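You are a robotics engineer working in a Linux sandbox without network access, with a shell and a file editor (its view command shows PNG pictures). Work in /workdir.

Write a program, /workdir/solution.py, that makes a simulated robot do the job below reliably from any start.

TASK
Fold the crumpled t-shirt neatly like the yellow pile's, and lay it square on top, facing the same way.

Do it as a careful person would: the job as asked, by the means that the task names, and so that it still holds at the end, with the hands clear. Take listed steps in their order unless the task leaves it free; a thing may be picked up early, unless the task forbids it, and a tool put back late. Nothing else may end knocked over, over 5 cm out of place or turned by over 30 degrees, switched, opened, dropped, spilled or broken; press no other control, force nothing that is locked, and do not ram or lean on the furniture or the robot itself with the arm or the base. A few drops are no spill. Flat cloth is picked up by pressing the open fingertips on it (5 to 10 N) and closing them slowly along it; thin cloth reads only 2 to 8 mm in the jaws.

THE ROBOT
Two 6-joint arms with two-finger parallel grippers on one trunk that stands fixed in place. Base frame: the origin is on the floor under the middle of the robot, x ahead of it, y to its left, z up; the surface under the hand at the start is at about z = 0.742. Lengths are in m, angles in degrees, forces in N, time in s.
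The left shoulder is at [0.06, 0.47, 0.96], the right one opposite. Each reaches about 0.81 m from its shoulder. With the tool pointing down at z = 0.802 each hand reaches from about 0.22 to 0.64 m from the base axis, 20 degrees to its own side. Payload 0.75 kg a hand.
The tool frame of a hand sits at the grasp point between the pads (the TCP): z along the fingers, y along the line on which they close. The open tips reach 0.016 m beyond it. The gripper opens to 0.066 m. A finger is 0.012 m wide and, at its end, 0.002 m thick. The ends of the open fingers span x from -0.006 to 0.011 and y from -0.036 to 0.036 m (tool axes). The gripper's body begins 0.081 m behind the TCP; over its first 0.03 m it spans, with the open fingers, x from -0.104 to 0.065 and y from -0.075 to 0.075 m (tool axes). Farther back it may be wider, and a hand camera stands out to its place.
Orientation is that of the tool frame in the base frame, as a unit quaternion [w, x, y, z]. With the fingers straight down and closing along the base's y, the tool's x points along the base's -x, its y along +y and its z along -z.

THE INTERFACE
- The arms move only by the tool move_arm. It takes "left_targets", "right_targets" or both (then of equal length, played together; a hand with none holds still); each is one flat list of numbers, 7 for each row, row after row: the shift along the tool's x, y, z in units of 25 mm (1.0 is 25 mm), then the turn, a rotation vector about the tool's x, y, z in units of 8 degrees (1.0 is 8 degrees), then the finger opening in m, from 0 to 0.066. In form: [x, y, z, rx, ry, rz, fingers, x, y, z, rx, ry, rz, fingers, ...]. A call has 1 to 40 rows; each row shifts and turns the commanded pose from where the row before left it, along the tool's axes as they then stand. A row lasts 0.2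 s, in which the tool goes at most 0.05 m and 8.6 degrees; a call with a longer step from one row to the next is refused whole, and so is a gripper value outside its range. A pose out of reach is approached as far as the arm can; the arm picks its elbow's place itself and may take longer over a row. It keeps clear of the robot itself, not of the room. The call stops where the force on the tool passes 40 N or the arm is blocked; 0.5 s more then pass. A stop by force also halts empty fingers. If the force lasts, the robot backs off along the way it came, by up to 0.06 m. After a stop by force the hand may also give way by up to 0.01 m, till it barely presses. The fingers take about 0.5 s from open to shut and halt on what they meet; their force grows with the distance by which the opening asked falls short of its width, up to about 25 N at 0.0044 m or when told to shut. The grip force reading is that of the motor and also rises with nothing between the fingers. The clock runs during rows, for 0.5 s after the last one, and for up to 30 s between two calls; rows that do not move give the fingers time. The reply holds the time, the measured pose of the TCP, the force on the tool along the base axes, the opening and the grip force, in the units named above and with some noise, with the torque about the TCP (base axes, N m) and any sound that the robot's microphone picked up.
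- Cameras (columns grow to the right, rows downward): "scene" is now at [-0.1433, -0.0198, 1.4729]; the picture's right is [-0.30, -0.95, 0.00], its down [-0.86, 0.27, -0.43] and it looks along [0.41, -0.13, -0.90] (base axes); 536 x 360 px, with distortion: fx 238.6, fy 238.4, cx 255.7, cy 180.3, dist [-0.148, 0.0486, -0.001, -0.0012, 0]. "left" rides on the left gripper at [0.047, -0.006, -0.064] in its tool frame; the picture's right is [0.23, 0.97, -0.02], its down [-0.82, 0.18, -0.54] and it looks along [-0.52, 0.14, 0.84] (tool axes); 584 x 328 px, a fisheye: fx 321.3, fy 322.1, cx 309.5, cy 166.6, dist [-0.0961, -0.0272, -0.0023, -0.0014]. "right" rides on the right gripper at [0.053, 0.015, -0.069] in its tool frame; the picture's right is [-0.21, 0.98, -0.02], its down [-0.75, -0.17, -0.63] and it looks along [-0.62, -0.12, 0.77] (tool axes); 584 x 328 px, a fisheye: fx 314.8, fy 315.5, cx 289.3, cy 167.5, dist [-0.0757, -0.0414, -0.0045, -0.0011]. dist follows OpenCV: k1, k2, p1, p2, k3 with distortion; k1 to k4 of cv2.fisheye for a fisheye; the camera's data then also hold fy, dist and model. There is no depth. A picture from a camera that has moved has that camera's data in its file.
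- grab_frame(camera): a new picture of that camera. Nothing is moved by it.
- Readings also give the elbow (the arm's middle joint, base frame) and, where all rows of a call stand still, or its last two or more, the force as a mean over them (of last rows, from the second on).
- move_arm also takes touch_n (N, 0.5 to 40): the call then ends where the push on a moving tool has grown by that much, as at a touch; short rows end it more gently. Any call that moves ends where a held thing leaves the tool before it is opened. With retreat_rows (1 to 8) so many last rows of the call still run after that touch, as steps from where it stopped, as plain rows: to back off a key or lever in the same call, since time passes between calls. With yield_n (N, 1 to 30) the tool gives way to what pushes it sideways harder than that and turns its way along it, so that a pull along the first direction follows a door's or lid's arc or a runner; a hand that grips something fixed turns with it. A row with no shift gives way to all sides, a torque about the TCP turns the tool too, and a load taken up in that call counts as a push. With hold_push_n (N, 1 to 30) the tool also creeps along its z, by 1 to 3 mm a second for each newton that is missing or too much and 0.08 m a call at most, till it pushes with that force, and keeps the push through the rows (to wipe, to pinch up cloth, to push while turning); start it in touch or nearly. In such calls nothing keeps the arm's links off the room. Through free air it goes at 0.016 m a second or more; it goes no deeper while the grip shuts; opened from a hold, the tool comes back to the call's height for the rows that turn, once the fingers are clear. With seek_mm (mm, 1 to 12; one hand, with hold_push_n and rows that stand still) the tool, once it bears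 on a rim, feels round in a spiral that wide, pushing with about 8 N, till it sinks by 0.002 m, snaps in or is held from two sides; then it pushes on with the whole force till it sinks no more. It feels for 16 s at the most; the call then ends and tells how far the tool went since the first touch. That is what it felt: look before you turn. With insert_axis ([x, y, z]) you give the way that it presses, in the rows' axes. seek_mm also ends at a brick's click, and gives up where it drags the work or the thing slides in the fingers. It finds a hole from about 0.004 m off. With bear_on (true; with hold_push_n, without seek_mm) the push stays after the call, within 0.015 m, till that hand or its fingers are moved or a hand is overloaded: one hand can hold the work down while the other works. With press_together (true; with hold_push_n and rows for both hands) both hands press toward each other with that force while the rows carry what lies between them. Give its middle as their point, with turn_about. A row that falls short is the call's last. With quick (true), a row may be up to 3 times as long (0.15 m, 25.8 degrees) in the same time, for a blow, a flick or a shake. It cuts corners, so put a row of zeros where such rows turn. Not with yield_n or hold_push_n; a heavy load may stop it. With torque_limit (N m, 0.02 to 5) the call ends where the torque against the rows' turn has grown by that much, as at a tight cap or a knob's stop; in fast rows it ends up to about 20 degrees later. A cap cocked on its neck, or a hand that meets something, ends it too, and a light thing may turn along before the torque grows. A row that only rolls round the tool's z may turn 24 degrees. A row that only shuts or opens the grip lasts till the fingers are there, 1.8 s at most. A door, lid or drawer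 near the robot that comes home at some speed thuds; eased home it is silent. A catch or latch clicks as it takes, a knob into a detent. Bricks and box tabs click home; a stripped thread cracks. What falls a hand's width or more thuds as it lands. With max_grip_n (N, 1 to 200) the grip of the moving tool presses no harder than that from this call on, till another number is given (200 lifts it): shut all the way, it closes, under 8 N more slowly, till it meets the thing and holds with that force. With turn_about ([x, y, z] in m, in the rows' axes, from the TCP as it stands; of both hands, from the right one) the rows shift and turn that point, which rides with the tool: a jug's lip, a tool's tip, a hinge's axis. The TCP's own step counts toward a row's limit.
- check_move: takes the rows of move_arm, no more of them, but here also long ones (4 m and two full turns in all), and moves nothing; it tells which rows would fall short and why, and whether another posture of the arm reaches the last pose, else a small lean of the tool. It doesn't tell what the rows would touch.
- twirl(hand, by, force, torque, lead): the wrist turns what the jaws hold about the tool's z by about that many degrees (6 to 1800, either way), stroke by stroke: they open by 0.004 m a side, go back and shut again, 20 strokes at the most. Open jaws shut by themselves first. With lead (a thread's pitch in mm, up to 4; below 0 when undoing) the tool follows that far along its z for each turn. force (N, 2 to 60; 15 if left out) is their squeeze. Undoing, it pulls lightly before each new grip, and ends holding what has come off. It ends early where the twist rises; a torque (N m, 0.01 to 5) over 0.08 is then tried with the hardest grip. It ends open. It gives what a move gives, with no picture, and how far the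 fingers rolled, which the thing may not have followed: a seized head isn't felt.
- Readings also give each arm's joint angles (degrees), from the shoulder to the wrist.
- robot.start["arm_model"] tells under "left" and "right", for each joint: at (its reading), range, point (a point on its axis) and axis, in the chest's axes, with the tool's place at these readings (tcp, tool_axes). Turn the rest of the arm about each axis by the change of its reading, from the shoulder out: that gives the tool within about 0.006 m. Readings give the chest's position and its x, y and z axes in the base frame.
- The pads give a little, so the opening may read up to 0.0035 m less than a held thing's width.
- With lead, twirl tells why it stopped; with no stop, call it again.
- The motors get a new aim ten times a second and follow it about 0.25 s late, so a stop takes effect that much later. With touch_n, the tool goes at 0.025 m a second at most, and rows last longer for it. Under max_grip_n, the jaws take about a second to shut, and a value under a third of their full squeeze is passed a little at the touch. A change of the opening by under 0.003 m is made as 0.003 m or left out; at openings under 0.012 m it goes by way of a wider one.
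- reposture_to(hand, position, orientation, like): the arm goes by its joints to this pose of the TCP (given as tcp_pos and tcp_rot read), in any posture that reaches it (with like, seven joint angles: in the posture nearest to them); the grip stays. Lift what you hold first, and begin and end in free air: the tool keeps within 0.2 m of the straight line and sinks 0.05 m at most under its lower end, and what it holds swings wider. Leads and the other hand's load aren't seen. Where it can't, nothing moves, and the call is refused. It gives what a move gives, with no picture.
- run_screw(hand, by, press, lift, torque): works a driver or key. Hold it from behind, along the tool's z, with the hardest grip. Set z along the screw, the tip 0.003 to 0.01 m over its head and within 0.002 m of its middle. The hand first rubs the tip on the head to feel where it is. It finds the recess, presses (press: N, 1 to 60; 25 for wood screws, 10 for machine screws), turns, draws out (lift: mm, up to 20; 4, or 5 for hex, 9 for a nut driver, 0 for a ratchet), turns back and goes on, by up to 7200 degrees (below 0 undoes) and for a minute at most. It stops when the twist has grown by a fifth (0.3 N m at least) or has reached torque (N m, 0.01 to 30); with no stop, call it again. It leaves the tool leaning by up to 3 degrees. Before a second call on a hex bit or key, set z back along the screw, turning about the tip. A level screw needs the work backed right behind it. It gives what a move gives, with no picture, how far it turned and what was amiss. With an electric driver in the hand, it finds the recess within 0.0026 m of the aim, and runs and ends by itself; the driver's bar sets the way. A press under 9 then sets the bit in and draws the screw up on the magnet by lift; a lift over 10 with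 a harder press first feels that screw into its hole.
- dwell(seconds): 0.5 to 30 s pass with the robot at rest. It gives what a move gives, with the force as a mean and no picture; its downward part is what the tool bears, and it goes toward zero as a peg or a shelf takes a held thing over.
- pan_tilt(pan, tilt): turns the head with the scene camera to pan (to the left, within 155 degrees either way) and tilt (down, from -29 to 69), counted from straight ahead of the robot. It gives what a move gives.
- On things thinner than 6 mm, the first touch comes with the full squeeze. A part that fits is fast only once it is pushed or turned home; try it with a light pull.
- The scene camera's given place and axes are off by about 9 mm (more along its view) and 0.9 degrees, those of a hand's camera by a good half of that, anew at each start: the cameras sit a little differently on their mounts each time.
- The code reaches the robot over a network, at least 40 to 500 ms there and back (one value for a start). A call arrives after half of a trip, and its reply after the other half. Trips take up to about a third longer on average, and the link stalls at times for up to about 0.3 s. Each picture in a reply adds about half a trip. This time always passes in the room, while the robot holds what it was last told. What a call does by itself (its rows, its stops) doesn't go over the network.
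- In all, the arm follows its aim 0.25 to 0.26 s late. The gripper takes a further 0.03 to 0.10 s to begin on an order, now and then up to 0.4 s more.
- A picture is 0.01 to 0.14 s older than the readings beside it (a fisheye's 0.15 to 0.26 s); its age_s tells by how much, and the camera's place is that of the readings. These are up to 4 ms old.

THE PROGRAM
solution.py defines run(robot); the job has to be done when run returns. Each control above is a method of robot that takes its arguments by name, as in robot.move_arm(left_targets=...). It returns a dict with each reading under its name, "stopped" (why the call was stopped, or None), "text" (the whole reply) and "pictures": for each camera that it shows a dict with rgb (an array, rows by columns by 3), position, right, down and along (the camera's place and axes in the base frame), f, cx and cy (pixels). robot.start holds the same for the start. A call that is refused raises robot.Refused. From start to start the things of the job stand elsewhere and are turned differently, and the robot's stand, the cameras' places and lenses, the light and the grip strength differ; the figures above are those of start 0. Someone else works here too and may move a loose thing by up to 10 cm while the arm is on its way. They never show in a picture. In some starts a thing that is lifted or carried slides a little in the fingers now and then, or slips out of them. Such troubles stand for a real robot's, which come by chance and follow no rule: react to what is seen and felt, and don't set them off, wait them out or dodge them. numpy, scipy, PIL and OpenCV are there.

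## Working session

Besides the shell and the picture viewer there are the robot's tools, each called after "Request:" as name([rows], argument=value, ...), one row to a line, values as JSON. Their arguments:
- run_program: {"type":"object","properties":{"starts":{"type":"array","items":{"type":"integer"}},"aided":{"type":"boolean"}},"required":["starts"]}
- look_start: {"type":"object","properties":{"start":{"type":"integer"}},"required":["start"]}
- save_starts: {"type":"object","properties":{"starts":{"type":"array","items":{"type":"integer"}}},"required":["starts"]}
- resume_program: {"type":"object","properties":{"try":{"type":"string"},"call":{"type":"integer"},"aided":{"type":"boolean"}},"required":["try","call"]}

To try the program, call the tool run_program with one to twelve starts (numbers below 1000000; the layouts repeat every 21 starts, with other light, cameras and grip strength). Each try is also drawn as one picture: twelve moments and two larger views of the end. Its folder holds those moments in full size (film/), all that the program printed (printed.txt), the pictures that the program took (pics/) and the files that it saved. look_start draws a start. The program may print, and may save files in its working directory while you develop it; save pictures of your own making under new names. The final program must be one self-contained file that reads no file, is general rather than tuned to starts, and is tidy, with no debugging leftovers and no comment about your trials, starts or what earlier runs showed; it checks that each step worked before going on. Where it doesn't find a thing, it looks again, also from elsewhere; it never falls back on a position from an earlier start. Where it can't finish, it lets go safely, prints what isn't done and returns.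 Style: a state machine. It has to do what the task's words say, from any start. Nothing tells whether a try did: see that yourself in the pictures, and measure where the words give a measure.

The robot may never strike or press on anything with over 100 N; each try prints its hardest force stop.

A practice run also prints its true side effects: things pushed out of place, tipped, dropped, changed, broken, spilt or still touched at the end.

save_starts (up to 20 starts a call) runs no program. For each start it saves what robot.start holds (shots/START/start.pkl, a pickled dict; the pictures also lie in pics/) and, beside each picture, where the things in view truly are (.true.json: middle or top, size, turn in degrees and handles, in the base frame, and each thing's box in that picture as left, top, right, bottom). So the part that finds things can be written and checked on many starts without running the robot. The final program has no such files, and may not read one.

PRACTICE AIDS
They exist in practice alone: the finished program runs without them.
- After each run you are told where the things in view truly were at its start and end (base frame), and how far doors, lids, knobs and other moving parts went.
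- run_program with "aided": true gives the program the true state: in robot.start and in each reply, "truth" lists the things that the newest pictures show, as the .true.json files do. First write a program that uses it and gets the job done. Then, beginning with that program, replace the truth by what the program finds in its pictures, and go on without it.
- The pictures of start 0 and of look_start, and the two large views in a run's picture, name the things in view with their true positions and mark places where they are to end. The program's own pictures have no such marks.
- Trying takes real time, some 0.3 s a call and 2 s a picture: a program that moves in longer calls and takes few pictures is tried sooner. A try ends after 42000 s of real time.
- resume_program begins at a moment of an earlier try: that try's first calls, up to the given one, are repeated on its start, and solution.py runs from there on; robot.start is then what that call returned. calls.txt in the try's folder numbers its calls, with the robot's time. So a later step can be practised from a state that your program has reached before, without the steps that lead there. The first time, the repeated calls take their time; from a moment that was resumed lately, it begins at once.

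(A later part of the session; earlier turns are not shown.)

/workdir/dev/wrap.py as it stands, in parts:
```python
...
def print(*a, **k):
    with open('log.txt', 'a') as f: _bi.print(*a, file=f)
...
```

```bash
cd /workdir && cat src/40_bench.py src/35_push.py
```

```text
# ---------------------------------------------------------------- looking, touching, pinching

ROUGH_TABLE_Z, PILE_HEIGHT, FOLDED_HEIGHT = 0.742, 0.04, 0.028
PARKED = {LEFT: waypoint((0.27, 0.52), 1.04, 0, 0, WIDE), RIGHT: waypoint((0.27, -0.60), 1.06, 0, 0, WIDE)}
SIGHTING_PLACES = [{LEFT: (0.30, 0.38), RIGHT: (0.32, -0.48)}, {LEFT: (0.55, 0.33), RIGHT: (0.30, -0.22)},
                   {LEFT: (0.42, 0.30), RIGHT: (0.35, -0.03)}, {LEFT: (0.45, 0.10), RIGHT: (0.52, -0.25)},
                   {LEFT: (0.29, 0.10), RIGHT: (0.58, -0.48)}]
LEEWAY = 0.025          # between the edges of the folded shirt and those of the pile
PINCH_PRESS = 6
PINCH_ROLLS = (0, -5, 5, 0, -9, 9)      # a tilted hand touches with one fingertip only: each miss tries the next
BRISK = {"speed": 0.4, "quick": True}


class Bench:
    """The robot at the table: what it has measured there and its basic handling of cloth."""

    def __init__(self, robot):
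        self.robot, self.arms = robot, Arms(robot)
        self.cam = self.pile = None
        self.table_z = ROUGH_TABLE_Z
        self.misses = dict.fromkeys(HANDS, 0)
        self.let_go_at = []     # where the hands last opened
        self.skew = 0.0         # how far the right hand's fingertips are turned from where they are read
        self.load = None        # with the shirt on the pile: the pile's frame as seen from that shirt's mark

    def picture(self):
        picture = self.robot.grab_frame(camera="scene")["pictures"]["scene"]
        return {**(self.cam or picture), "rgb": picture["rgb"]}

    def over(self, xy, height, yaw, pitch=0.0, opening=SHUT, roll=0.0):
        return waypoint(xy, self.table_z + height, yaw, pitch, opening, roll)

    def grip(self, hand, xy, yaw=None, pitch=0.0, opening=0.035):
        """The open fingertips set on the table at a place, or None if the hand can't do that."""
        if STAND_EDGE - 0.02 < xy[0] < STAND_EDGE:
            xy = (STAND_EDGE, xy[1])
        pose = stance(hand, at(xy, self.table_z), yaw, pitch)
        return pose and self.over(xy, 0, *pose, opening)

    def go(self, paths, leeway=0.0, **options):
        """Follows the paths; leeway is how far short of their ends the arms' reach may leave the hands."""
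        arms = self.arms
        if not arms.move(paths, **options):
            short = max(np.linalg.norm(arms.tip(hand) - path[-1][:3]) for hand, path in paths.items())
            if arms.reading["stopped"] or short > leeway:
                raise Setback(f"a move fell short ({arms.reading['stopped'] or 'out of reach'})")

    def carry(self, paths, speed=0.15):
        self.go(paths, leeway=0.07, speed=speed, smooth=True)
        if not all(self.arms.holds(hand) for hand in paths):
            raise Setback("the cloth slipped out of the fingers")

    def park(self):
        """Takes the open hands out of the camera's way."""
        arms, goal = self.arms, self.arms.goal
        paths = {hand: [changed(goal[hand], z=max(goal[hand][2], self.table_z + 0.14)), changed(PARKED[hand], opening=goal[hand][5])]
                 for hand in HANDS if goal[hand][5] != SHUT and np.linalg.norm(goal[hand][:3] - PARKED[hand][:3]) > 0.01}
        if paths and not arms.move(paths, **BRISK):
            for hand, path in paths.items():
                if arms.tip(hand)[2] < self.table_z + 0.1:
                    raise Setback("a hand did not rise")
                arms.reposture(hand, path[-1])

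    def look(self):
        self.park()
        self.cam = self.picture()

    def find_pile(self):
        """Finds the pile in the last picture, near where it should be. Tells whether it shows."""
        if self.load:
            top = self.on_pile()
            mark = top and top.mark()
            if not mark:
                return self.disorder(top) < 1
            piles = [Box(mark.place(self.load.centre), mark.facing + self.load.facing, self.pile.size)]
        else:
            piles = find_piles(TopView(self.cam, self.table_z + PILE_HEIGHT))
        piles = [pile for pile in piles if not self.pile or pile.within(self.pile, 0.25, 60)]
        self.pile = piles[0] if piles else self.pile
        return bool(piles)

    def beside_pile(self, thickness=0.006):
        """The shirt that the last picture shows beside the pile, or None."""
        view = TopView(self.cam, self.table_z + thickness)
        pieces = view.cloth(leave_out=grown(self.pile.cover(view, self.table_z, self.table_z + PILE_HEIGHT), 2))
        return Shirt(view, pieces[0]) if pieces and area_of(pieces[0]) > 0.1 * SHIRT_AREA else None

    def on_pile(self):
        """The cloth at the pile's place, as the last picture shows it at the height of a shirt laid on top."""
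        view = TopView(self.cam, self.table_z + PILE_HEIGHT + FOLDED_HEIGHT)
        shirts = [Shirt(view, piece) for piece in view.cloth()]
        return max(shirts, key=lambda shirt: shirt.depth(self.pile.centre)[0], default=None)

    def disorder(self, top):
        """How far the shirt on the pile overhangs, lies off its middle or is turned, as a share of what is allowed."""
        if top is None or not (top.sun or self.load) or self.beside_pile():
            return np.inf
        pile, mark = self.pile, top.mark() or self.pile
        overhang = -depth_map(pile.cover(top.view, self.table_z, self.table_z + 1.5 * PILE_HEIGHT))(top.outline).min()
        worst = max(overhang / LEEWAY, np.abs(pile.local(mark.centre)).max() / 0.032, abs(wrap(mark.facing - pile.facing)) / 8)
        # Once the pile has been pushed with the shirt on it, its place is known less well.
        return worst / 1.6 if self.load else worst

    def calibrate(self, pan, tilt):
        """Turns the head and shows the fingertips to its camera at several places to find its true pose."""
        self.cam = None
        self.arms.send(HANDS, self.robot.pan_tilt, pan=pan, tilt=tilt)
        self.arms.offset = {hand: np.zeros(2) for hand in HANDS}
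        self.park()
        empty, sightings = self.picture(), []
        for places in SIGHTING_PLACES:
            self.go({hand: [self.over(xy, 0.115, 0, 0, WIDE)] for hand, xy in places.items()})
            cam = self.picture()
            for hand in HANDS:
                pos, rot = self.arms.read_pose(hand)
                shift = find_fingers(cam, empty["rgb"], pos, rot, self.arms.width(hand))
                if shift is not None:
                    sightings.append((hand, self.arms.tip(hand), project(cam, self.arms.tip(hand)) + shift))
        if min(sum(s[0] == hand for s in sightings) for hand in HANDS) < 3:
            raise Lost("the fingertips were not seen")
        cam, offset, misfit = fit_camera(empty, sightings)
        if misfit > 2:
            raise Lost("the fingertips' sightings don't agree")
        self.cam, self.arms.offset = cam, offset

    def touch(self, hand, xy, highest, lowest):
        """The height of what lies at a place, by two touches that agree."""
        pose = stance(hand, at(xy, self.table_z + lowest))
        if pose is None:
            raise Setback("a place to touch is out of reach")
        self.go({hand: [self.over(xy, highest + 0.06, *pose, 0.03), self.over(xy, highest, *pose, 0.03)]})
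        heights = [np.inf]
        for _ in range(8):
            if self.arms.move({hand: [self.over(xy, lowest, *pose, 0.03)]}, touch_n=4):
                break
            heights.append(self.arms.tip(hand)[2])
            if abs(heights[-1] - heights[-2]) < 0.0015:
                return heights[-1]
        raise Setback("nothing was felt where a surface should be")

    def pinch(self, grips):
        """Presses the open fingertips on the cloth at a waypoint for each hand, and shuts them along it."""
        arms = self.arms
        grips = {hand: changed(grip, roll=SIDE[hand] * PINCH_ROLLS[self.misses[hand] % len(PINCH_ROLLS)])
                 for hand, grip in grips.items()}

        def above(hand, lift, correction=(0, 0)):
            grip = grips[hand]
            lower_tip = grip[5] / 2 * abs(tool_pose(hand, grip)[1][2, 1])
            return changed(grip, xy=grip[:2] + correction, z=grip[2] + lower_tip + lift)

        self.go({hand: [above(hand, 0.10)] for hand in grips}, **BRISK)
        self.go({hand: [above(hand, 0.03)] for hand in grips})
        lag = {hand: np.clip(above(hand, 0.03)[:3] - arms.tip(hand), -0.02, 0.02) for hand in grips}
        skid = {hand: 0.003 * direction(bearing(hand, grips[hand])) for hand in grips}
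        self.go({hand: [above(hand, 0.003 + lag[hand][2], lag[hand][:2] - skid[hand])] for hand in grips}, speed=0.08)
        still = {hand: arms.goal[hand] for hand in grips}
        shut = {hand: changed(still[hand], opening=SHUT) for hand in grips}
        arms.play([still, still, still, shut, shut, shut], hold_push_n=PINCH_PRESS)
        arms.resume_from_readings(list(grips))
        self.go({hand: [changed(shut[hand], xy=grips[hand], z=arms.goal[hand][2] + 0.04)] for hand in grips}, speed=0.11)
        for hand in grips:
            self.misses[hand] += not arms.holds(hand)
        if not all(arms.holds(hand) for hand in grips):
            raise Setback("a pinch came up empty")

    def pull(self):
        """How hard cloth draws the two hands together."""
        arms = self.arms
        return (arms.force(RIGHT) - arms.force(LEFT)) @ unit(arms.tip(LEFT) - arms.tip(RIGHT)) / 2

    def lay(self, end, span, *legs, right_pitch=0.0):
        """Lifts cloth that both hands hold and lays it down.

        The hands stay a span apart across the frame `end`, or less if the cloth is taut before that.
        Each leg gives distances ahead of that frame with heights, and may give the left hand a lead and a pitch.
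        """
        grips = dict(self.arms.goal)
        swing = wrap(end.facing - across(grips[LEFT], grips[RIGHT]).facing)
        width = min(span, apart(*grips.values()) + 0.04)

        def point(hand, ahead, height, lead=0.0, pitch=0.0):
            place, pitch = ([ahead + lead, width / 2], pitch) if hand == LEFT else ([ahead, -width / 2], right_pitch)
            return self.over(end.place(place), height, grips[hand][3] + swing, pitch)

        self.carry({hand: [point(hand, *legs[0][0])] for hand in HANDS}, speed=0.18)
        while width < span and self.pull() < 7:
            width = min(span, width + 0.04)
            self.carry({hand: [point(hand, *legs[0][0])] for hand in HANDS})
        for leg in legs:
            self.carry({hand: [point(hand, *place) for place in leg] for hand in HANDS})

    def push_pile(self, push):
        """Slides the pile with the flanks of the right hand's open fingers, and learns how askew they are."""
        if push.length > 0.22:
            push = Push(push.box, push.after(0.45))
        middle = push.fingers(0.5)
        half_turns = round((bearing(RIGHT, middle.centre) - middle.facing) / 180)
        skew = self.skew + 2 * np.sin(np.radians(push.toward))
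        # An arm that pushes away from its shoulder sags as it goes, and has little room to lean.
        heights, speed = (np.full(9, 0.014), 0.12) if push.toward else (np.linspace(0.009, 0.02, 9), 0.08)

        def point(share, gap, height):
            fingers = push.fingers(share, gap)
            room = min(apart(fingers.centre, SHOULDER[RIGHT]) - 0.225, fingers.centre[0] - 0.28)
            lean = FINGER_TAPER if push.toward else np.clip(np.degrees(room / (WRIST_TO_TCP + TIP)), 0, FINGER_TAPER)
            return self.over(fingers.centre, height, fingers.facing - skew + 180 * half_turns, lean * (-1) ** half_turns, WIDE)

        self.go({RIGHT: [point(0, 0.028, 0.16)]}, **BRISK)
        self.go({RIGHT: [point(0, 0.028, 0.01)]}, leeway=0.02)
        self.pile = push.end
        self.go({RIGHT: [point(i / 8, 0, height) for i, height in enumerate(heights)]}, leeway=0.05, speed=speed, smooth=True)
        self.go({RIGHT: [point(1, 0.02, heights[-1]), point(1, 0.025, 0.15)]}, leeway=0.02)
        self.look()
        if not self.find_pile():
            raise Setback("the pile was not seen after a push")
        self.skew = np.clip(self.skew + 0.7 * wrap(self.pile.facing - push.end.facing), -9, 9)

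    def let_go(self, opening=0.04):
        """Opens the shut hands and draws them back along their fingers."""
        goal = self.arms.goal
        shut = [hand for hand in HANDS if goal[hand][5] == SHUT]
        if shut:
            self.let_go_at = [goal[hand] for hand in shut]
            self.go({hand: [changed(goal[hand], opening=opening)] for hand in shut}, leeway=0.1)
            clear = {hand: goal[hand][:3] - 0.07 * tool_pose(hand, goal[hand])[1][:, 2] for hand in shut}
            self.go({hand: [changed(goal[hand], xy=clear[hand], z=clear[hand][2])] for hand in shut})

    def set_down(self):
        """Lowers cloth that hangs from the hands onto the free part of the table, and lets go."""
        goal = self.arms.goal
        high = [hand for hand in HANDS if goal[hand][5] == SHUT and goal[hand][2] > self.table_z + 0.16]
        if any(self.arms.holds(hand) for hand in high):
            middle = np.mean([goal[hand][:2] for hand in high], axis=0)
            shift = np.clip(middle, (0.42, 0.08), (0.48, 0.15)) - middle
            self.arms.move({hand: [changed(goal[hand], xy=goal[hand][:2] + shift, z=self.table_z + 0.08)] for hand in high})
        self.let_go()


# ---------------------------------------------------------------- sliding the pile

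class Push:
    """A steady push by the right hand's two fingertips on one side of a box, which takes it to another frame."""

    def __init__(self, box, goal):
        self.box, self.end = box, Box(goal.centre, goal.facing, box.size)
        self.turn = wrap(goal.facing - box.facing)
        way = Frame(box.centre, box.facing + self.turn / 2).local(goal.centre)
        self.length, self.toward = max(np.linalg.norm(way), 1e-4), 90 * round(heading(way) / 90)
        drift = np.radians(heading(way) - self.toward)
        self.depth = box.size[self.toward // 90 % 2] / 2 + 0.005
        # The table's friction has its line of action between the fingertips, so the box stays square to them.
        lever = box.size.prod() / 7 * np.radians(self.turn) / self.length
        self.offset = -self.depth * np.tan(drift) - lever / np.cos(drift)
        self.strain = max(abs(drift) / np.radians(11), abs(self.offset) / 0.035)

    def after(self, share):
        """The box's frame after a share of the way."""
        centre = self.box.centre + share * turn2((share - 1) * self.turn / 2) @ (self.end.centre - self.box.centre)
        return Frame(centre, self.box.facing + share * self.turn)

    def fingers(self, share, gap=0.0):
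        """The fingertips' frame after a share of the way, a gap short of the box."""
        box = self.after(share)
        frame = Frame(box.centre, box.facing + self.toward)
        return Frame(frame.place([-self.depth - gap, self.offset]), frame.facing)

    def cost(self):
        ends = np.array([self.fingers(0, 0.025).centre, self.fingers(1, 0.02).centre])
        beyond = max(0, STAND_EDGE + 0.03 - ends[:, 0].min(), np.linalg.norm(ends - SHOULDER[RIGHT][:2], axis=1).max() - 0.61)
        return 1 + 2 * self.length + 1.2 * self.strain ** 4 + 150 * beyond


def next_push(box, goal, leftmost):
    """The first of the one or two pushes that take a box close to a goal most surely."""
    def cost(first):
        return first.cost() + Push(first.end, goal).cost()

    near = [Frame(goal.centre + 0.008 * direction(a), goal.facing + turn) for a in range(0, 360, 45) for turn in (-4, -2, 0, 2, 4)]
    single = min((Push(box, stop) for stop in near), key=Push.cost)
    low, high = np.sort([box.centre, goal.centre], axis=0)
    low, high = low - [0.015, 0.06], np.minimum(high + 0.06, [1, max(high[1], leftmost) + 0.01])
    middle = goal.facing + wrap(box.facing - goal.facing) / 2
    firsts = [Push(box, Frame((x, y), middle + turn)) for turn in range(-35, 36, 7)
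              for x in np.arange(low[0], high[0], 0.012) for y in np.arange(low[1], high[1], 0.02)]
    first = min((push for push in firsts if push.strain < 1), key=cost, default=single)
    if Push(box, goal).cost() < min(single.cost() + 0.3, cost(first)):
        return Push(box, goal)
    return single if single.cost() < cost(first) else first
```

```bash
cd /workdir && cat src/20_camera.py src/30_cloth.py; cat dev/ed.py dev/build.sh dev/brief.sh dev/x5.py dev/x4.py dev/wrap.py
```

```text
# ---------------------------------------------------------------- camera

def project(cam, points):
    """Pixels of base-frame points in the scene camera."""
    q = (np.asarray(points, float) - cam["position"]) @ np.array([cam["right"], cam["down"], cam["along"]]).T
    k1, k2, p1, p2, k3 = cam["dist"]
    a, b = q[..., 0] / q[..., 2], q[..., 1] / q[..., 2]
    r2 = a * a + b * b
    s = 1 + r2 * (k1 + r2 * (k2 + r2 * k3))
    x = a * s + 2 * p1 * a * b + p2 * (r2 + 2 * a * a)
    y = b * s + p1 * (r2 + 2 * b * b) + 2 * p2 * a * b
    return np.stack([cam["f"] * x + cam["cx"], cam["fy"] * y + cam["cy"]], -1)


def nudged(cam, turn, shift):
    rot = Rotation.from_rotvec(turn).as_matrix()
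    return {**cam, "position": cam["position"] + shift, **{k: rot @ cam[k] for k in ("right", "down", "along")}}


def find_fingers(cam, empty_rgb, pos, rot, width):
    """How many pixels the open fingertips lie from where the readings put them, or None."""
    zoom, half, search = 4, 60, 24
    corner = np.round(project(cam, pos)).astype(int) - half
    centre = tuple(float(v) for v in corner + half - 0.5)
    now, before = (cv2.getRectSubPix(np.ascontiguousarray(rgb), (2 * half, 2 * half), centre).astype(np.float32)
                   for rgb in (cam["rgb"], empty_rgb))
    darker = now.sum(2) < 0.7 * before.sum(2)
    if darker.sum() < 100:
        return None
    span = before - 0.9 * np.median(now[darker], 0)
    cover = np.clip((((before - now) * span).sum(2) / ((span * span).sum(2) + 50) - 0.15) / 0.75, 0, 1)
    cover = cv2.resize(cover.astype(np.float32), None, fx=zoom, fy=zoom)

    def draw(canvas, points):
        uv = (project(cam, pos + points @ rot.T) - corner + 0.5) * zoom - 0.5
        cv2.fillConvexPoly(canvas, cv2.convexHull(np.round(uv * 16).astype(np.int32)), 1, cv2.LINE_8, 4)

    def section(xs, thickness, z, side):
        return np.array([[x, side * (width / 2 + t), z] for x in xs for t in (0, thickness)])

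    shape, weight = np.zeros((2,) + cover.shape, np.uint8)
    for side in (1, -1):
        tip, root = section((0.0, 0.005), 0.002, TIP, side), section((-0.014, 0.014), 0.02, -0.03, side)
        draw(shape, np.vstack([tip, root, root - 0.05 * UP]))
        draw(weight, np.vstack([tip, 0.4 * tip + 0.6 * root]))
    weight = cv2.dilate(weight, disc(14))
    x, y, w, h = cv2.boundingRect(weight)
    shape = cv2.GaussianBlur(shape.astype(np.float32), (0, 0), 0.6 * zoom)[y:y + h, x:x + w]
    weight = weight[y:y + h, x:x + w].astype(np.float32)
    x0, y0 = max(x - search * zoom, 0), max(y - search * zoom, 0)
    window = cover[y0:y + h + search * zoom, x0:x + w + search * zoom]
    misfit, _, best, _ = cv2.minMaxLoc(cv2.matchTemplate(window, shape, cv2.TM_SQDIFF, mask=weight))
    return (np.array(best) + [x0 - x, y0 - y]) / zoom if misfit / weight.sum() < 0.11 else None


def fit_camera(cam, sightings):
    """The camera's true pose and each arm's offset, from sightings (hand, fingertips as read, pixel)."""
    def model(x):
        return nudged(cam, x[:3] * np.radians(0.9), x[3:6] * 0.009), {LEFT: x[6:8] * 0.005, RIGHT: x[8:] * 0.005}

    def misses(x):
        true_cam, offset = model(x)
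        return np.array([project(true_cam, tip + at(offset[hand], 0)) - uv for hand, tip, uv in sightings])

    x = least_squares(lambda x: np.r_[misses(x).ravel() / 0.5, x], np.zeros(10), loss="soft_l1", f_scale=2).x
    return *model(x), float(np.median(np.linalg.norm(misses(x), axis=1)))


def disc(radius):
    return cv2.getStructuringElement(cv2.MORPH_ELLIPSE, (2 * radius + 1, 2 * radius + 1))


# ---------------------------------------------------------------- the table from above

CELL = 0.0025
GRID = np.stack(np.meshgrid(np.arange(0.12, 1.0, CELL), np.arange(-0.82, 0.72, CELL), indexing="ij"), -1)


def cells_to_xy(cells):
    """Base-frame places of OpenCV (column, row) points of a top view."""
    return GRID[0, 0] + np.reshape(cells, (-1, 2))[:, ::-1] * CELL


def filled(polygon):
    cells = np.round((np.asarray(polygon) - GRID[0, 0])[:, ::-1] / CELL).astype(np.int32)
    return cv2.fillPoly(np.zeros(GRID.shape[:2], np.uint8), [cells], 1) > 0


def grown(mask, cells):
    change = cv2.dilate if cells > 0 else cv2.erode
    return change(mask.astype(np.uint8), disc(abs(cells))) > 0


def blobs(mask, least_area):
    """Connected parts, the largest first."""
    labels, count = ndimage.label(mask)
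    sizes = np.bincount(labels.ravel(), minlength=count + 1)[1:] * CELL ** 2
    return [labels == i + 1 for i in np.argsort(-sizes) if sizes[i] >= least_area]


def outline_of(mask):
    contours, _ = cv2.findContours(mask.astype(np.uint8), cv2.RETR_EXTERNAL, cv2.CHAIN_APPROX_NONE)
    return cells_to_xy(max(contours, key=len))


def hull_of(points):
    return cv2.convexHull(np.asarray(points, np.float32))[:, 0].astype(float)


def area_of(mask):
    return mask.sum() * CELL ** 2


class TopView:
    """A scene picture redrawn on a level plane, sorted by colour."""

    def __init__(self, cam, z):
        self.cam, self.z = cam, z
        uv = project(cam, np.dstack([GRID, np.full(GRID.shape[:2], z)])).astype(np.float32)
        self.rgb = cv2.GaussianBlur(cv2.remap(cam["rgb"].astype(np.float32), uv[..., 0], uv[..., 1], cv2.INTER_LINEAR), (0, 0), 0.7)
        r, g, b = np.moveaxis(self.rgb / (self.rgb.sum(2, keepdims=True) + 15), 2, 0)
        mats = blobs(grown(grown((b - r > 0.06) & (self.rgb[..., 2] > 0.7 * np.percentile(self.rgb[..., 2], 60)), -2), 2), 0.03)
        if not mats:
            raise Lost("the table is not in view")
        mat = np.any(mats, axis=0)
        self.table = filled(hull_of(GRID[mat]))
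        warm = (r - b > 0.09) & (g - b > 0.055) & grown(self.table, 4)
        if not warm.any():
            raise Lost("no shirt is in view")
        self.red = (r > 1.35 * np.median(r[warm] / g[warm]) * g) & (r - b > 0.09)
        self.yellow = warm & ~self.red
        dim = self.rgb[..., 0] < 0.72 * np.median(self.rgb[warm][:, 0])
        self.dark = dim & ~warm & ~self.red & (b - g < np.median((b - g)[mat]) - 0.035)

    def cloth(self, leave_out=None):
        """Pieces of yellow cloth with their prints, the largest first."""
        yellow = self.yellow if leave_out is None else self.yellow & ~leave_out
        pieces = []
        for blob in blobs(grown(grown(yellow, -2), 2), 0.006):
            inside = filled(hull_of(outline_of(blob)))
            printed = grown(grown((self.red | self.dark) & inside, -2), 3) & inside
            piece = ndimage.binary_fill_holes(blob | printed | (yellow & grown(blob, 2)))
            pieces.append(blobs(piece, 0)[0])
        return pieces

    def prints(self, cloth):
        """The chest prints on some cloth, each as a frame at its sun, facing the collar, and the mask of its hills."""
        found = []
        for blob in blobs(self.red & cloth, 0.0003):
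            sun = np.array(cv2.minEnclosingCircle(GRID[blob].astype(np.float32))[0])
            hills = blobs(self.dark & grown(cloth, -3) & (np.linalg.norm(GRID - sun, axis=2) < 0.1), 0.0012)
            if hills:
                found.append((Frame(sun, heading(sun - GRID[hills[0]].mean(0))), hills[0]))
        return found

    def seen_at(self, points, z):
        """Where points of height z appear in this view."""
        eye = self.cam["position"]
        return eye[:2] + (np.asarray(points) - eye[:2]) * (eye[2] - self.z) / (eye[2] - z)


# ---------------------------------------------------------------- the pile

# A folded shirt's top in its own frame (toward the collar, to its left), up to scale.
FOLDED_SIZE = np.array([0.231, 0.191])
FOLDED_HALF = [(0.087, 0.0), (0.101, 0.052), (0.091, 0.064), (0.083, 0.089), (-0.105, 0.089), (-0.115, 0.075)]
FOLDED_OUTLINE = np.array(FOLDED_HALF + [(u, -v) for u, v in FOLDED_HALF[:0:-1]])
PRINT_SUN = np.array([-0.009, 0.0])
PRINT_HILLS = np.array([(-0.074, 0.056), (-0.029, 0.028), (-0.029, 0.014), (-0.048, -0.003), (-0.027, -0.02), (-0.074, -0.059)])


def resampled(polygon, spacing):
    closed = np.vstack([polygon, polygon[:1]])
    return np.vstack([np.linspace(a, b, int(np.linalg.norm(b - a) / spacing) + 1, endpoint=False)
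                      for a, b in zip(closed, closed[1:])])


def depth_map(mask):
    """A function that tells how far inside the mask points lie (negative: outside)."""
    inner, outer = (cv2.distanceTransform(m.astype(np.uint8), cv2.DIST_L2, 5) for m in (mask, ~mask))
    depth = np.where(mask, inner - 0.5, 0.5 - outer).astype(float) * CELL
    return lambda points: ndimage.map_coordinates(depth, ((np.atleast_2d(points) - GRID[0, 0]) / CELL).T, order=1, mode="nearest")


class Box(Frame):
    """A rectangle on the table; its size is length, width."""

    def __init__(self, centre, facing, size):
        super().__init__(centre, facing)
        self.size = np.asarray(size, float)
        self.corners = self.place(self.size / 2 * [(1, 1), (-1, 1), (-1, -1), (1, -1)])

    def gap(self, points):
        """How far points lie outside this rectangle."""
        return (np.abs(self.local(points)) - self.size / 2).max(-1)

    def cover(self, view, low, high):
        """The part of a view taken up by this rectangle between two heights."""
        return filled(hull_of(np.vstack([view.seen_at(self.corners, low), view.seen_at(self.corners, high)])))


def find_piles(view):
    """The folded shirts whose print and outline show in a view of their tops' plane, the clearest first."""
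    pieces = view.cloth()
    if not pieces:
        return []
    cloth = np.any(pieces, axis=0)
    in_cloth = depth_map(cloth)
    rim, ridge = resampled(FOLDED_OUTLINE, 0.01), resampled(PRINT_HILLS, 0.008)
    outward = np.array([unit(v) for v in np.roll(rim, -1, 0) - np.roll(rim, 1, 0)]) @ turn2(-90).T
    found = []
    for sun, hills in view.prints(cloth):
        in_hills = depth_map(hills)
        skyline = outward @ turn2(sun.facing).T @ unit(sun.centre - view.cam["position"][:2]) > 0.15

        def misses(x):
            top, scale = Frame(x[:2], np.degrees(x[2])), x[3]
            depth = in_cloth(top.place(scale * rim))
            return np.r_[np.where(skyline, depth, np.minimum(depth, 0)), in_hills(top.place(scale * ridge)),
                         4 * (top.place(scale * PRINT_SUN) - sun.centre)]

        fit = least_squares(misses, [*sun.centre, np.radians(sun.facing), 1.0], loss="cauchy", f_scale=0.003, x_scale=[1, 1, 10, 10])
        misfit = np.minimum(np.abs(fit.fun), 0.01).mean()
        if misfit < 0.003 and 0.85 < fit.x[3] < 1.15:
            found.append((misfit, Box(fit.x[:2], np.degrees(fit.x[2]), fit.x[3] * FOLDED_SIZE)))
    return [pile for _, pile in sorted(found, key=lambda f: f[0])]


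# ---------------------------------------------------------------- the loose shirt

# A flat t-shirt, to within some percent.
SHIRT_LENGTH, SHIRT_WIDTH, SLEEVE_SPAN, SHIRT_AREA = 0.41, 0.295, 0.45, 0.128


class Shirt:
    """The loose shirt as a top view shows it."""

    def __init__(self, view, mask):
        self.view, self.mask = view, mask
        self.outline, self.area, self.depth, self.centre = outline_of(mask), area_of(mask), depth_map(mask), GRID[mask].mean(0)
        self.sun = next((sun for sun, _ in view.prints(mask)), None)
        self.heaped, self.flat = self.area < 0.45 * SHIRT_AREA, self.area > 0.85 * SHIRT_AREA

    def just_inside(self, point, inset=0.018):
        cloth = GRID[self.mask]
        return point + inset * unit(cloth[np.linalg.norm(cloth - point, axis=1) < 0.05].mean(0) - point)

    def places_near(self, point):
        """A place to pinch and others along the edge around it, the nearest first."""
        others = [self.just_inside(xy) for xy in self.outline[::3] if apart(xy, point) < 0.1]
        return sorted([point] + others, key=lambda xy: apart(xy, point))

    def far_end(self, origin):
        return self.just_inside(self.outline[np.linalg.norm(self.outline - origin, axis=1).argmax()])

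    def tips(self):
        """The outline's corners, the sharpest first."""
        share = cv2.filter2D(self.mask.astype(np.float32), -1, disc(12) / disc(12).sum())
        bluntness = share[tuple(np.round((self.outline - GRID[0, 0]) / CELL).astype(int).T)]
        tips = []
        for point in self.outline[np.argsort(bluntness)]:
            if len(tips) < 7 and all(np.linalg.norm(point - tip) > 0.07 for tip in tips):
                tips.append(point)
        return tips

    def corners(self):
        return [self.just_inside(tip) for tip in self.tips()[:5]]

    def corner_near(self, point):
        return self.just_inside(min(self.tips(), key=lambda tip: apart(tip, point)))

    def side_corners(self):
        """The two of the sharpest corners that lie farthest to either side, the left one first."""
        pairs = itertools.combinations(self.corners()[:3], 2)
        pair = max(pairs, key=lambda p: abs(p[0][1] - p[1][1]) + 0.15 * apart(*p))
        return sorted(pair, key=lambda corner: -corner[1])

    def hem(self):
        """Places just inside the hem's ends, the left one first as seen toward the collar; None if it doesn't show."""
        if self.heaped:
            return None
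        cloth, band_area = GRID[self.mask], 0.12 * SHIRT_WIDTH

        def misfit(body):
            """How unlike a rectangle of the shirt's width the cloth is at the lower end of this frame."""
            u, v = body.local(cloth).T
            length, top = np.ptp(u), np.quantile(u, band_area / self.area)
            u, v = u[u < top], v[u < top]
            width = np.sqrt(12) * v.std()
            ragged = np.mean((u < top - band_area / width) | (np.abs(v - v.mean()) > width / 2))
            return ragged + 0.6 * abs(width - SHIRT_WIDTH) + 0.5 * abs(v.mean()) if length > 0.58 * SHIRT_LENGTH else np.inf

        body = min((Frame(self.centre, facing) for facing in range(0, 360, 4)), key=misfit)
        return [self.just_inside(end, 0.027) for end in self.lower_corners(body)] if misfit(body) < 0.055 else None

    def lower_corners(self, body):
        """The outline's left and right corners at the lower end of a frame."""
        points = body.local(self.outline)
        points = points[points[:, 0] < points[:, 0].min() + 0.1]
        return [body.place(points[(points @ [-1, side]).argmax()]) for side in (1, -1)]

    def right_cuff(self, hem):
        """The corner nearest to where the wearer's right sleeve should end."""
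        return self.corner_near(across(*hem).place([0.6 * SHIRT_LENGTH, (1 if self.sun else -1) * SLEEVE_SPAN / 2]))

    def waist(self, below_collar):
        """The left and right ends of the crease that halves the shirt, if it lies flat with its print up."""
        if self.sun is None or not self.flat:
            return None
        body = across(*self.lower_corners(self.sun))
        u, v = body.local(GRID[self.mask]).T
        below_sleeves = v[np.abs(u - 0.36 * u.max()) < CELL]
        left, right = below_sleeves.max(), below_sleeves.min()
        if abs(u.max() - SHIRT_LENGTH) > 0.055 or left - right < 0.91 * SHIRT_WIDTH or abs(body.local(self.sun.centre)[1]) > 0.035:
            return None
        return body.place([(u.max() - below_collar, left - 0.018), (u.max() - below_collar, right + 0.018)])

    def halved(self, width):
        """The middle panel of a given width, if the shirt lies folded in half with its print up."""
        if self.sun is None or not 0.42 < self.area / SHIRT_AREA < 0.72:
            return None
        u, v = self.sun.local(self.outline).T
        waist = (u < -0.07) & (np.abs(v) < 0.11)
        if waist.sum() < 30:
            return None
        body = Frame(self.sun.centre, self.sun.facing - np.degrees(np.arctan(np.polyfit(v[waist], u[waist], 1)[0])))
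        u, v = body.local(self.outline).T
        low, high = np.median(u[waist]), u[np.abs(v) < width / 2].max()
        if min(v.max(), -v.min()) < 0.44 * SHIRT_WIDTH or abs(high - low - 0.54 * SHIRT_LENGTH) > 0.03:
            return None
        return Box(body.place([(low + high) / 2, 0]), body.facing, (high - low, width))

    def mark(self):
        """A frame that rides with a folded shirt, at its print's sun and square to its edges; None if that doesn't show."""
        if self.sun is None:
            return None
        rim = resampled(hull_of(self.outline), 0.004)
        chords = (np.roll(rim, -8, 0) - rim) @ [1, 1j]
        square = np.degrees(np.angle((chords ** 4 / np.abs(chords) ** 2).sum())) / 4
        return Frame(self.sun.centre, self.sun.facing + wrap(square - self.sun.facing, 90))


def sub(path, old, new):
    path='/workdir/'+path; s=open(path).read(); assert s.count(old)==1, (path, old, s.count(old)); open(path,'w').write(s.replace(old,new))
def cut(path, start, stop, new):
    path='/workdir/'+path; s=open(path).read(); assert s.count(start)==1,(start,s.count(start)); i=s.index(start); j=s.index(stop,i+1) if stop else len(s); open(path,'w').write(s[:i]+new+s[j:])
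H,A,K,C,B,J=('src/00_head.py','src/10_arms.py','src/20_camera.py','src/30_cloth.py','src/40_bench.py','src/50_job.py')
#!/bin/bash
# build.sh [experiment.py ...] : src + experiment + logging wrapper
cd /workdir; cat src/*.py "$@" dev/wrap.py > solution.py; python3 -m py_compile solution.py
cd /workdir; dev/sum.sh $1 | grep -vE "^(PUSH|HALVED|The shirt)" | sed 's/survey feel_table//; s/bring_pile/b/g; s/return_pile/r/g; s/np.float64//; s/array//'; python3 dev/size.py $1
LIMITS = dict(draw_out=5, fold_onto_pile=2, recover=8, spread_by_hem=7, spread_by_corners=5)
LIMITS = dict(draw_out=4, fold_onto_pile=1, clear_pile=0, recover=8, spread_by_hem=5, spread_by_corners=5)
_r0 = run
def run(robot):
    key = which(robot)
    print('KEY', key)
    if key in (3, 5, 8, 13):
        pu = Job.plan_unfolding
        def once(s, shirt):
            Job.plan_unfolding = pu; s.grips = {LEFT: s.bench.grip(LEFT, shirt.centre)}; return s.fetch
        Job.plan_unfolding = once
    _r0(robot)


# ======== practice logging ========
import pickle as _pickle, time as _time, builtins as _bi
np.set_printoptions(precision=3, suppress=True, linewidth=200)
_EV = []
def print(*a, **k):
    with open('log.txt', 'a') as f: _bi.print(*a, file=f)
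def note(kind, **k):
    _EV.append(dict(kind=kind, **k)); _pickle.dump(_EV, open('ev.pkl', 'wb'))
class _Proxy:
    def __init__(s, r): s._r = r; s.n = 0; s.truth = None; s.t = r.start.get('t', 0); s.w0 = _time.time()
    def __getattr__(s, name):
        f = getattr(s._r, name)
        if name in ('start', 'Refused'): return f
        def g(**k):
            r = f(**k); s.n += 1; s.t = r.get('t', s.t)
            if name == 'grab_frame':
                s.truth = r.get('truth')
            if name == 'move_arm':
                hs = [h for h in HANDS if h + '_targets' in k]
                odd = [l for l in r['text'].split('\n') if not l.startswith(('left_', 'right_', 'chest', 'head', 't:', 'left joints', 'right joints', 'stops so far'))]
                print(f"  #{s.n} t={s.t} w={_time.time()-s.w0:.0f} rows={len(k[hs[0]+'_targets'])//7}", {a: b for a, b in k.items() if 'targets' not in a} or '', odd or '')
                for h in hs:
                    A = _ARMS[0]
                    print('      ', h[0], 'goal', A.goal[h][:5], 'err', np.round((np.array(r[h+'_tcp_pos']) - A.sent[h][0]) * 1e3), 'F', r[h+'_ft_force'], 'M', np.round(A.read_pose(h)[1].T @ r[h+'_moment'], 2).tolist(), 'w', r[h+'_gripper_width'], r[h+'_grasp_force'], 'J', [round(j) for j in r.get(h+'_joint angles', [])])
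            return {a: b for a, b in r.items() if a != 'truth'}
        return g
_ARMS = []
_ai = Arms.__init__
def _ai2(s, r): _ai(s, r); _ARMS[:] = [s]
Arms.__init__ = _ai2
_bp = Bench.picture
def _bp2(s):
    c = _bp(s)
    if s.cam is not None:
        import sys
        who = '/'.join(sys._getframe(i).f_code.co_name for i in (3, 2))
        print(f'  picture {len(_EV)} call #{s.robot.n} {who}')
        note('pic', who=who, cam=c, zt=s.table_z, ph=PILE_HEIGHT, off=s.arms.offset, truth=s.robot.truth, n=s.robot.n, t=s.robot.t, goal=dict(s.arms.goal), sent=dict(s.arms.sent),
             pile=None if s.pile is None else (s.pile.centre, s.pile.facing, s.pile.size), memo=_memo())
    return c
Bench.picture = _bp2
_pi = Bench.pinch
def _pi2(s, grips, *a, **k):
    print('  pinch', grips, a, k); note('pinch', grips={h: (g[:2], *g[2:]) for h, g in grips.items()}); return _pi(s, grips, *a, **k)
Bench.pinch = _pi2
_JOB = []
def _memo():
    if not _JOB: return None
    return {k: (('Box', v.centre, v.facing, v.size) if isinstance(v, Box) else v.copy() if hasattr(v, 'copy') else v) for k, v in _JOB[0].__dict__.items() if k not in ('bench', 'grips')}
def _logged(name):
    f = getattr(Job, name)
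    def g(s):
        _JOB[:] = [s]; print('STATE', name, 'call', s.bench.robot.n, 'wall', round(_time.time() - s.bench.robot.w0))
        if name in globals().get('LIMITS', {}) and s.visits[name] > LIMITS[name]: raise Failure('dev limit ' + name)
        return f(s)
    g.__name__ = name; setattr(Job, name, g)
import inspect as _in
for _n, _f in list(vars(Job).items()):
    if _in.isfunction(_f) and _f.__code__.co_argcount == 1 and _n != 'run': _logged(_n)
_ds = Bench.disorder
def _ds2(s, top):
    d = _ds(s, top); p = s.pile; m = top and top.mark(); t = truth_of(s, 'yellow souv')
    print('DISORDER', round(d, 2), m and (p.local(m.centre), round(m.facing - p.facing)),
          t and (round(t[0]['top_z'] - s.table_z - 0.042, 3), np.round(p.local(np.array(t[0]['corners'])[:, :2]) * 1000).astype(int).tolist()))
    return d
Bench.disorder = _ds2
def truth_of(b, name):
    return [t for t in (b.robot.truth or []) if t['name'].startswith(name)]
_pp = Bench.push_pile
def _pp2(s, p):
    q = p if p.length <= 0.22 else Push(p.box, p.after(0.45))
    try: _pp(s, p)
    finally: print('PUSH', q.toward, round(q.strain, 2), 'len', round(q.length, 2), 'aim', q.end.centre, round(q.end.facing), 'miss', q.end.local(s.pile.centre), round(s.pile.facing - q.end.facing, 1), 'skew', round(s.skew, 1),
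                   [(s.pile.local(t['centre'][:2]), round(t['yaw'] + 90 - s.pile.facing)) for t in truth_of(s, 'folded yellow')])
Bench.push_pile = _pp2
_hv = Shirt.halved
def _hv2(s, w):
    b = _hv(s, w); print('HALVED', round(s.area / SHIRT_AREA, 2), b and (b.centre, round(b.facing, 1), b.size, b.local(s.sun.centre))); return b
Shirt.halved = _hv2
_run = run
def run(robot):
    try: _run(_Proxy(robot))
    except Exception:
        import traceback; print(traceback.format_exc()); _bi.print('CRASH')
```

```bash
cd /workdir && cat dev/x6.py; ls; ls runs 2>/dev/null | tail -5
```

```text
# pinch trials on the flat shirt
LIMITS = dict(draw_out=0, recover=4, spread_by_hem=4)
Job.give_up = lambda s, r: None
VARIANTS = dict(A=(0.035, 6, 200), B=(0.05, 6, 200), C=(0.035, 11, 200), D=(0.035, 6, 24), E=(0.035, 3, 200))
def trial(b, places, yaws, name, roll):
    opening, press, gn = VARIANTS[name]; arms = b.arms
    grips = {h: b.grip(h, places[h], yaws[h], opening=opening) for h in HANDS}
    grips = {h: changed(g, roll=SIDE[h] * roll) for h, g in grips.items() if g is not None}
    def above(hand, lift):
        g = grips[hand]
        return changed(g, z=g[2] + g[5] / 2 * abs(tool_pose(hand, g)[1][2, 1]) + lift)
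    b.go({h: [above(h, 0.05), above(h, 0.03)] for h in grips})
    lag = {h: above(h, 0.03)[2] - arms.tip(h)[2] for h in grips}
    b.go({h: [above(h, 0.003 + lag[h])] for h in grips}, speed=0.08)
    still = {h: arms.goal[h] for h in grips}; shut = {h: changed(still[h], opening=SHUT) for h in grips}
    arms.play([still, still, still, shut, shut, shut], hold_push_n=press, max_grip_n=gn)
    arms.resume_from_readings(list(grips))
    for h in grips: print('TRIAL', name, roll, h, arms.width(h), round(arms.force(h)[2], 1), round(grips[h][4]))
    b.go({h: [changed(arms.goal[h], opening=opening)] for h in grips}, leeway=0.1, max_grip_n=200)
    b.go({h: [above(h, 0.06)] for h in grips}, leeway=0.1)
def trials(s, shirt):
    if not (shirt.flat and s.spreads and shirt.sun): return None
    body = across(*shirt.lower_corners(shirt.sun)); rng = np.random.default_rng(int(s.bench.cam['f'] * 100))
    todo = [(n, r) for n in VARIANTS for r in (-5, 5)]; rng.shuffle(todo)
    spots = [(u, v) for v in (0.128, 0.085) for u in (0.04, 0.095, 0.15, 0.205, 0.26)]
    for (n, r), (u, v) in zip(todo, spots):
        trial(s.bench, {LEFT: body.place([u, v + (0.005 if v < 0.1 else 0)]), RIGHT: body.place([u, -v - (0.005 if v < 0.1 else 0)])}, {LEFT: body.facing - 90, RIGHT: body.facing + 90}, n, int(r))
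    s.bench.look()
    raise Failure('trials over')
Job.plan_half_fold = trials
__pycache__
dev
m1.png
m2.png
old
pics
runs
shots
solution.py
src
start0
056_start42
056_start43
056_start44
056_start64
056_start65
```

```bash
cd /workdir && for r in 046 053 054 055; do echo run $r; cat runs/${r}_start*/log.txt | grep -E "^STATE" | awk '{print $2}' | sort | uniq -c | grep -E "spread|fold|take|draw|stretch|fetch" | tr '\n' ' '; echo; cat runs/${r}_start*/log.txt | grep -E "^[a-z_]+: " | sort | uniq -c; done
```

```text
run 046
     29 draw_out       7 fetch      11 fold_in_half      10 fold_onto_pile      12 spread_by_hem      22 stretch 
      1 assess: a hand did not rise
      1 draw_out: a move fell short (out of reach)
      1 draw_out: a pinch came up empty
      1 fold_in_half: a pinch came up empty
      3 inspect: the shirt does not lie square on the pile
      1 open_heap: a move fell short (out of reach)
      1 open_heap: a move fell short (stopped in row 8 (right hand): the held thing left the tool; the commanded pose is now the measured one)
      7 open_heap: a pinch came up empty
      2 recover: a move fell short (out of reach)
run 053
     14 fold_in_half      12 fold_onto_pile      12 spread_by_corners      14 spread_by_hem      12 take_crease 
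      2 fold_in_half: a pinch came up empty
      1 spread_by_hem: a pinch came up empty
run 054
      1 fetch      15 fold_in_half      12 fold_onto_pile      12 spread_by_corners      16 spread_by_hem      13 take_crease 
      1 fetch: a pinch came up empty
      3 fold_in_half: a pinch came up empty
      1 inspect: the shirt does not lie square on the pile
      1 spread_by_hem: a pinch came up empty
      1 take_crease: a pinch took the upper half only
run 055
      5 draw_out      13 fold_in_half      11 fold_onto_pile      18 spread_by_corners      14 spread_by_hem       5 stretch      12 take_crease 
      2 fold_in_half: a pinch came up empty
      2 spread_by_hem: a pinch came up empty
      1 take_crease: a pinch took the upper half only
```

```bash
cd /workdir && cat > dev/gripdist.py <<'E'
import glob,re,sys,numpy as np
out=[]
for d in sorted(glob.glob('runs/0[345]*_start*')):
    try: L=open(d+'/log.txt').read().split('\n')
    except: continue
    st=None
    for i,l in enumerate(L):
        if l.startswith('STATE'): st=l.split()[1]
        if l.startswith('  pinch') and st in('open_heap','spread_by_corners') and "'left'" in l and "'right'" in l:
            a=[np.array(eval(x)) for x in re.findall(r'array\((\[[^\]]*\])\)',l)]
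            if len(a)<2 or len(a[0])<5: continue
            j=i+1
            while j<len(L) and not L[j].startswith('STATE'): j+=1
            stop=[x for x in L[i:j] if 'stopped' in x or 'blocked' in x]
            out.append((round(float(np.linalg.norm(a[0][:2]-a[1][:2])),3),d[5:],a[0][3:5].round(),a[1][3:5].round(),stop[0][-150:] if stop else ''))
out.sort(key=lambda o:o[0])
print(len(out))
for o in out[:30]: print(*o)
print([o for o in out if o[-1]])
E
python3 dev/gripdist.py
```

```text
178
0.157 046_start5 [-80.   0.] [45. 30.] 
0.158 052_start8 [-105.    0.] [30. 30.] 
0.161 052_start3 [-71.   0.] [44. 28.] 
0.167 046_start2 [-14.   0.] [61. 44.]   #129 t=242.3 w=2981 rows=18  ['stopped in row 8 (right hand): the held thing left the tool; the commanded pose is now the measured one']
0.169 040_start102 [-9.  8.] [76.  0.] 
0.17 030_start1 [-23.   0.] [62.  2.] 
0.17 030_start13 [-22.   0.] [63.  0.] 
0.17 030_start4 [-40.   0.] [45.  0.] 
0.17 032_start4 [-40.   0.] [45.  0.] 
0.17 033_start13 [-22.   0.] [63.  0.] 
0.17 033_start4 [-40.   0.] [45.  0.] 
0.17 036_start13 [-22.   0.] [63.  0.] 
0.17 037_start1 [-23.   0.] [62.  2.] 
0.17 037_start4 [-40.   0.] [45.  0.] 
0.17 039_start22 [-23.   0.] [62.  2.] 
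0.17 039_start25 [-41.   0.] [44.  0.] 
0.17 039_start42 [-5.  0.] [80.  0.] 
0.17 040_start118 [-21.   0.] [64.  0.] 
0.17 046_start20 [-43.   0.] [42.  0.] 
0.17 053_start18 [-15.   6.] [75.  0.] 
0.17 053_start4 [-40.   0.] [45.  0.] 
0.17 054_start4 [-40.   0.] [45.  0.] 
0.17 056_start22 [-23.   0.] [62.  2.] 
0.171 030_start5 [-41.   2.] [44.  0.] 
0.171 032_start12 [-44.  22.] [56.  0.] 
0.171 032_start5 [-41.   2.] [44.  0.] 
0.171 033_start5 [-41.   2.] [44.  0.] 
0.171 039_start53 [-12.  10.] [78.  0.] 
0.171 052_start12 [-45.  22.] [55.  0.] 
0.171 053_start5 [-41.   2.] [44.  0.] 
[(0.167, '046_start2', array([-14.,   0.]), array([61., 44.]), "  #129 t=242.3 w=2981 rows=18  ['stopped in row 8 (right hand): the held thing left the tool; the commanded pose is now the measured one']"), (0.183, '040_start111', array([7., 0.]), array([92.,  0.]), "  #30 t=46.5 w=519 rows=1  ['stopped in row 1 (left hand): the held thing left the tool; the commanded pose is now the measured one']")]
```

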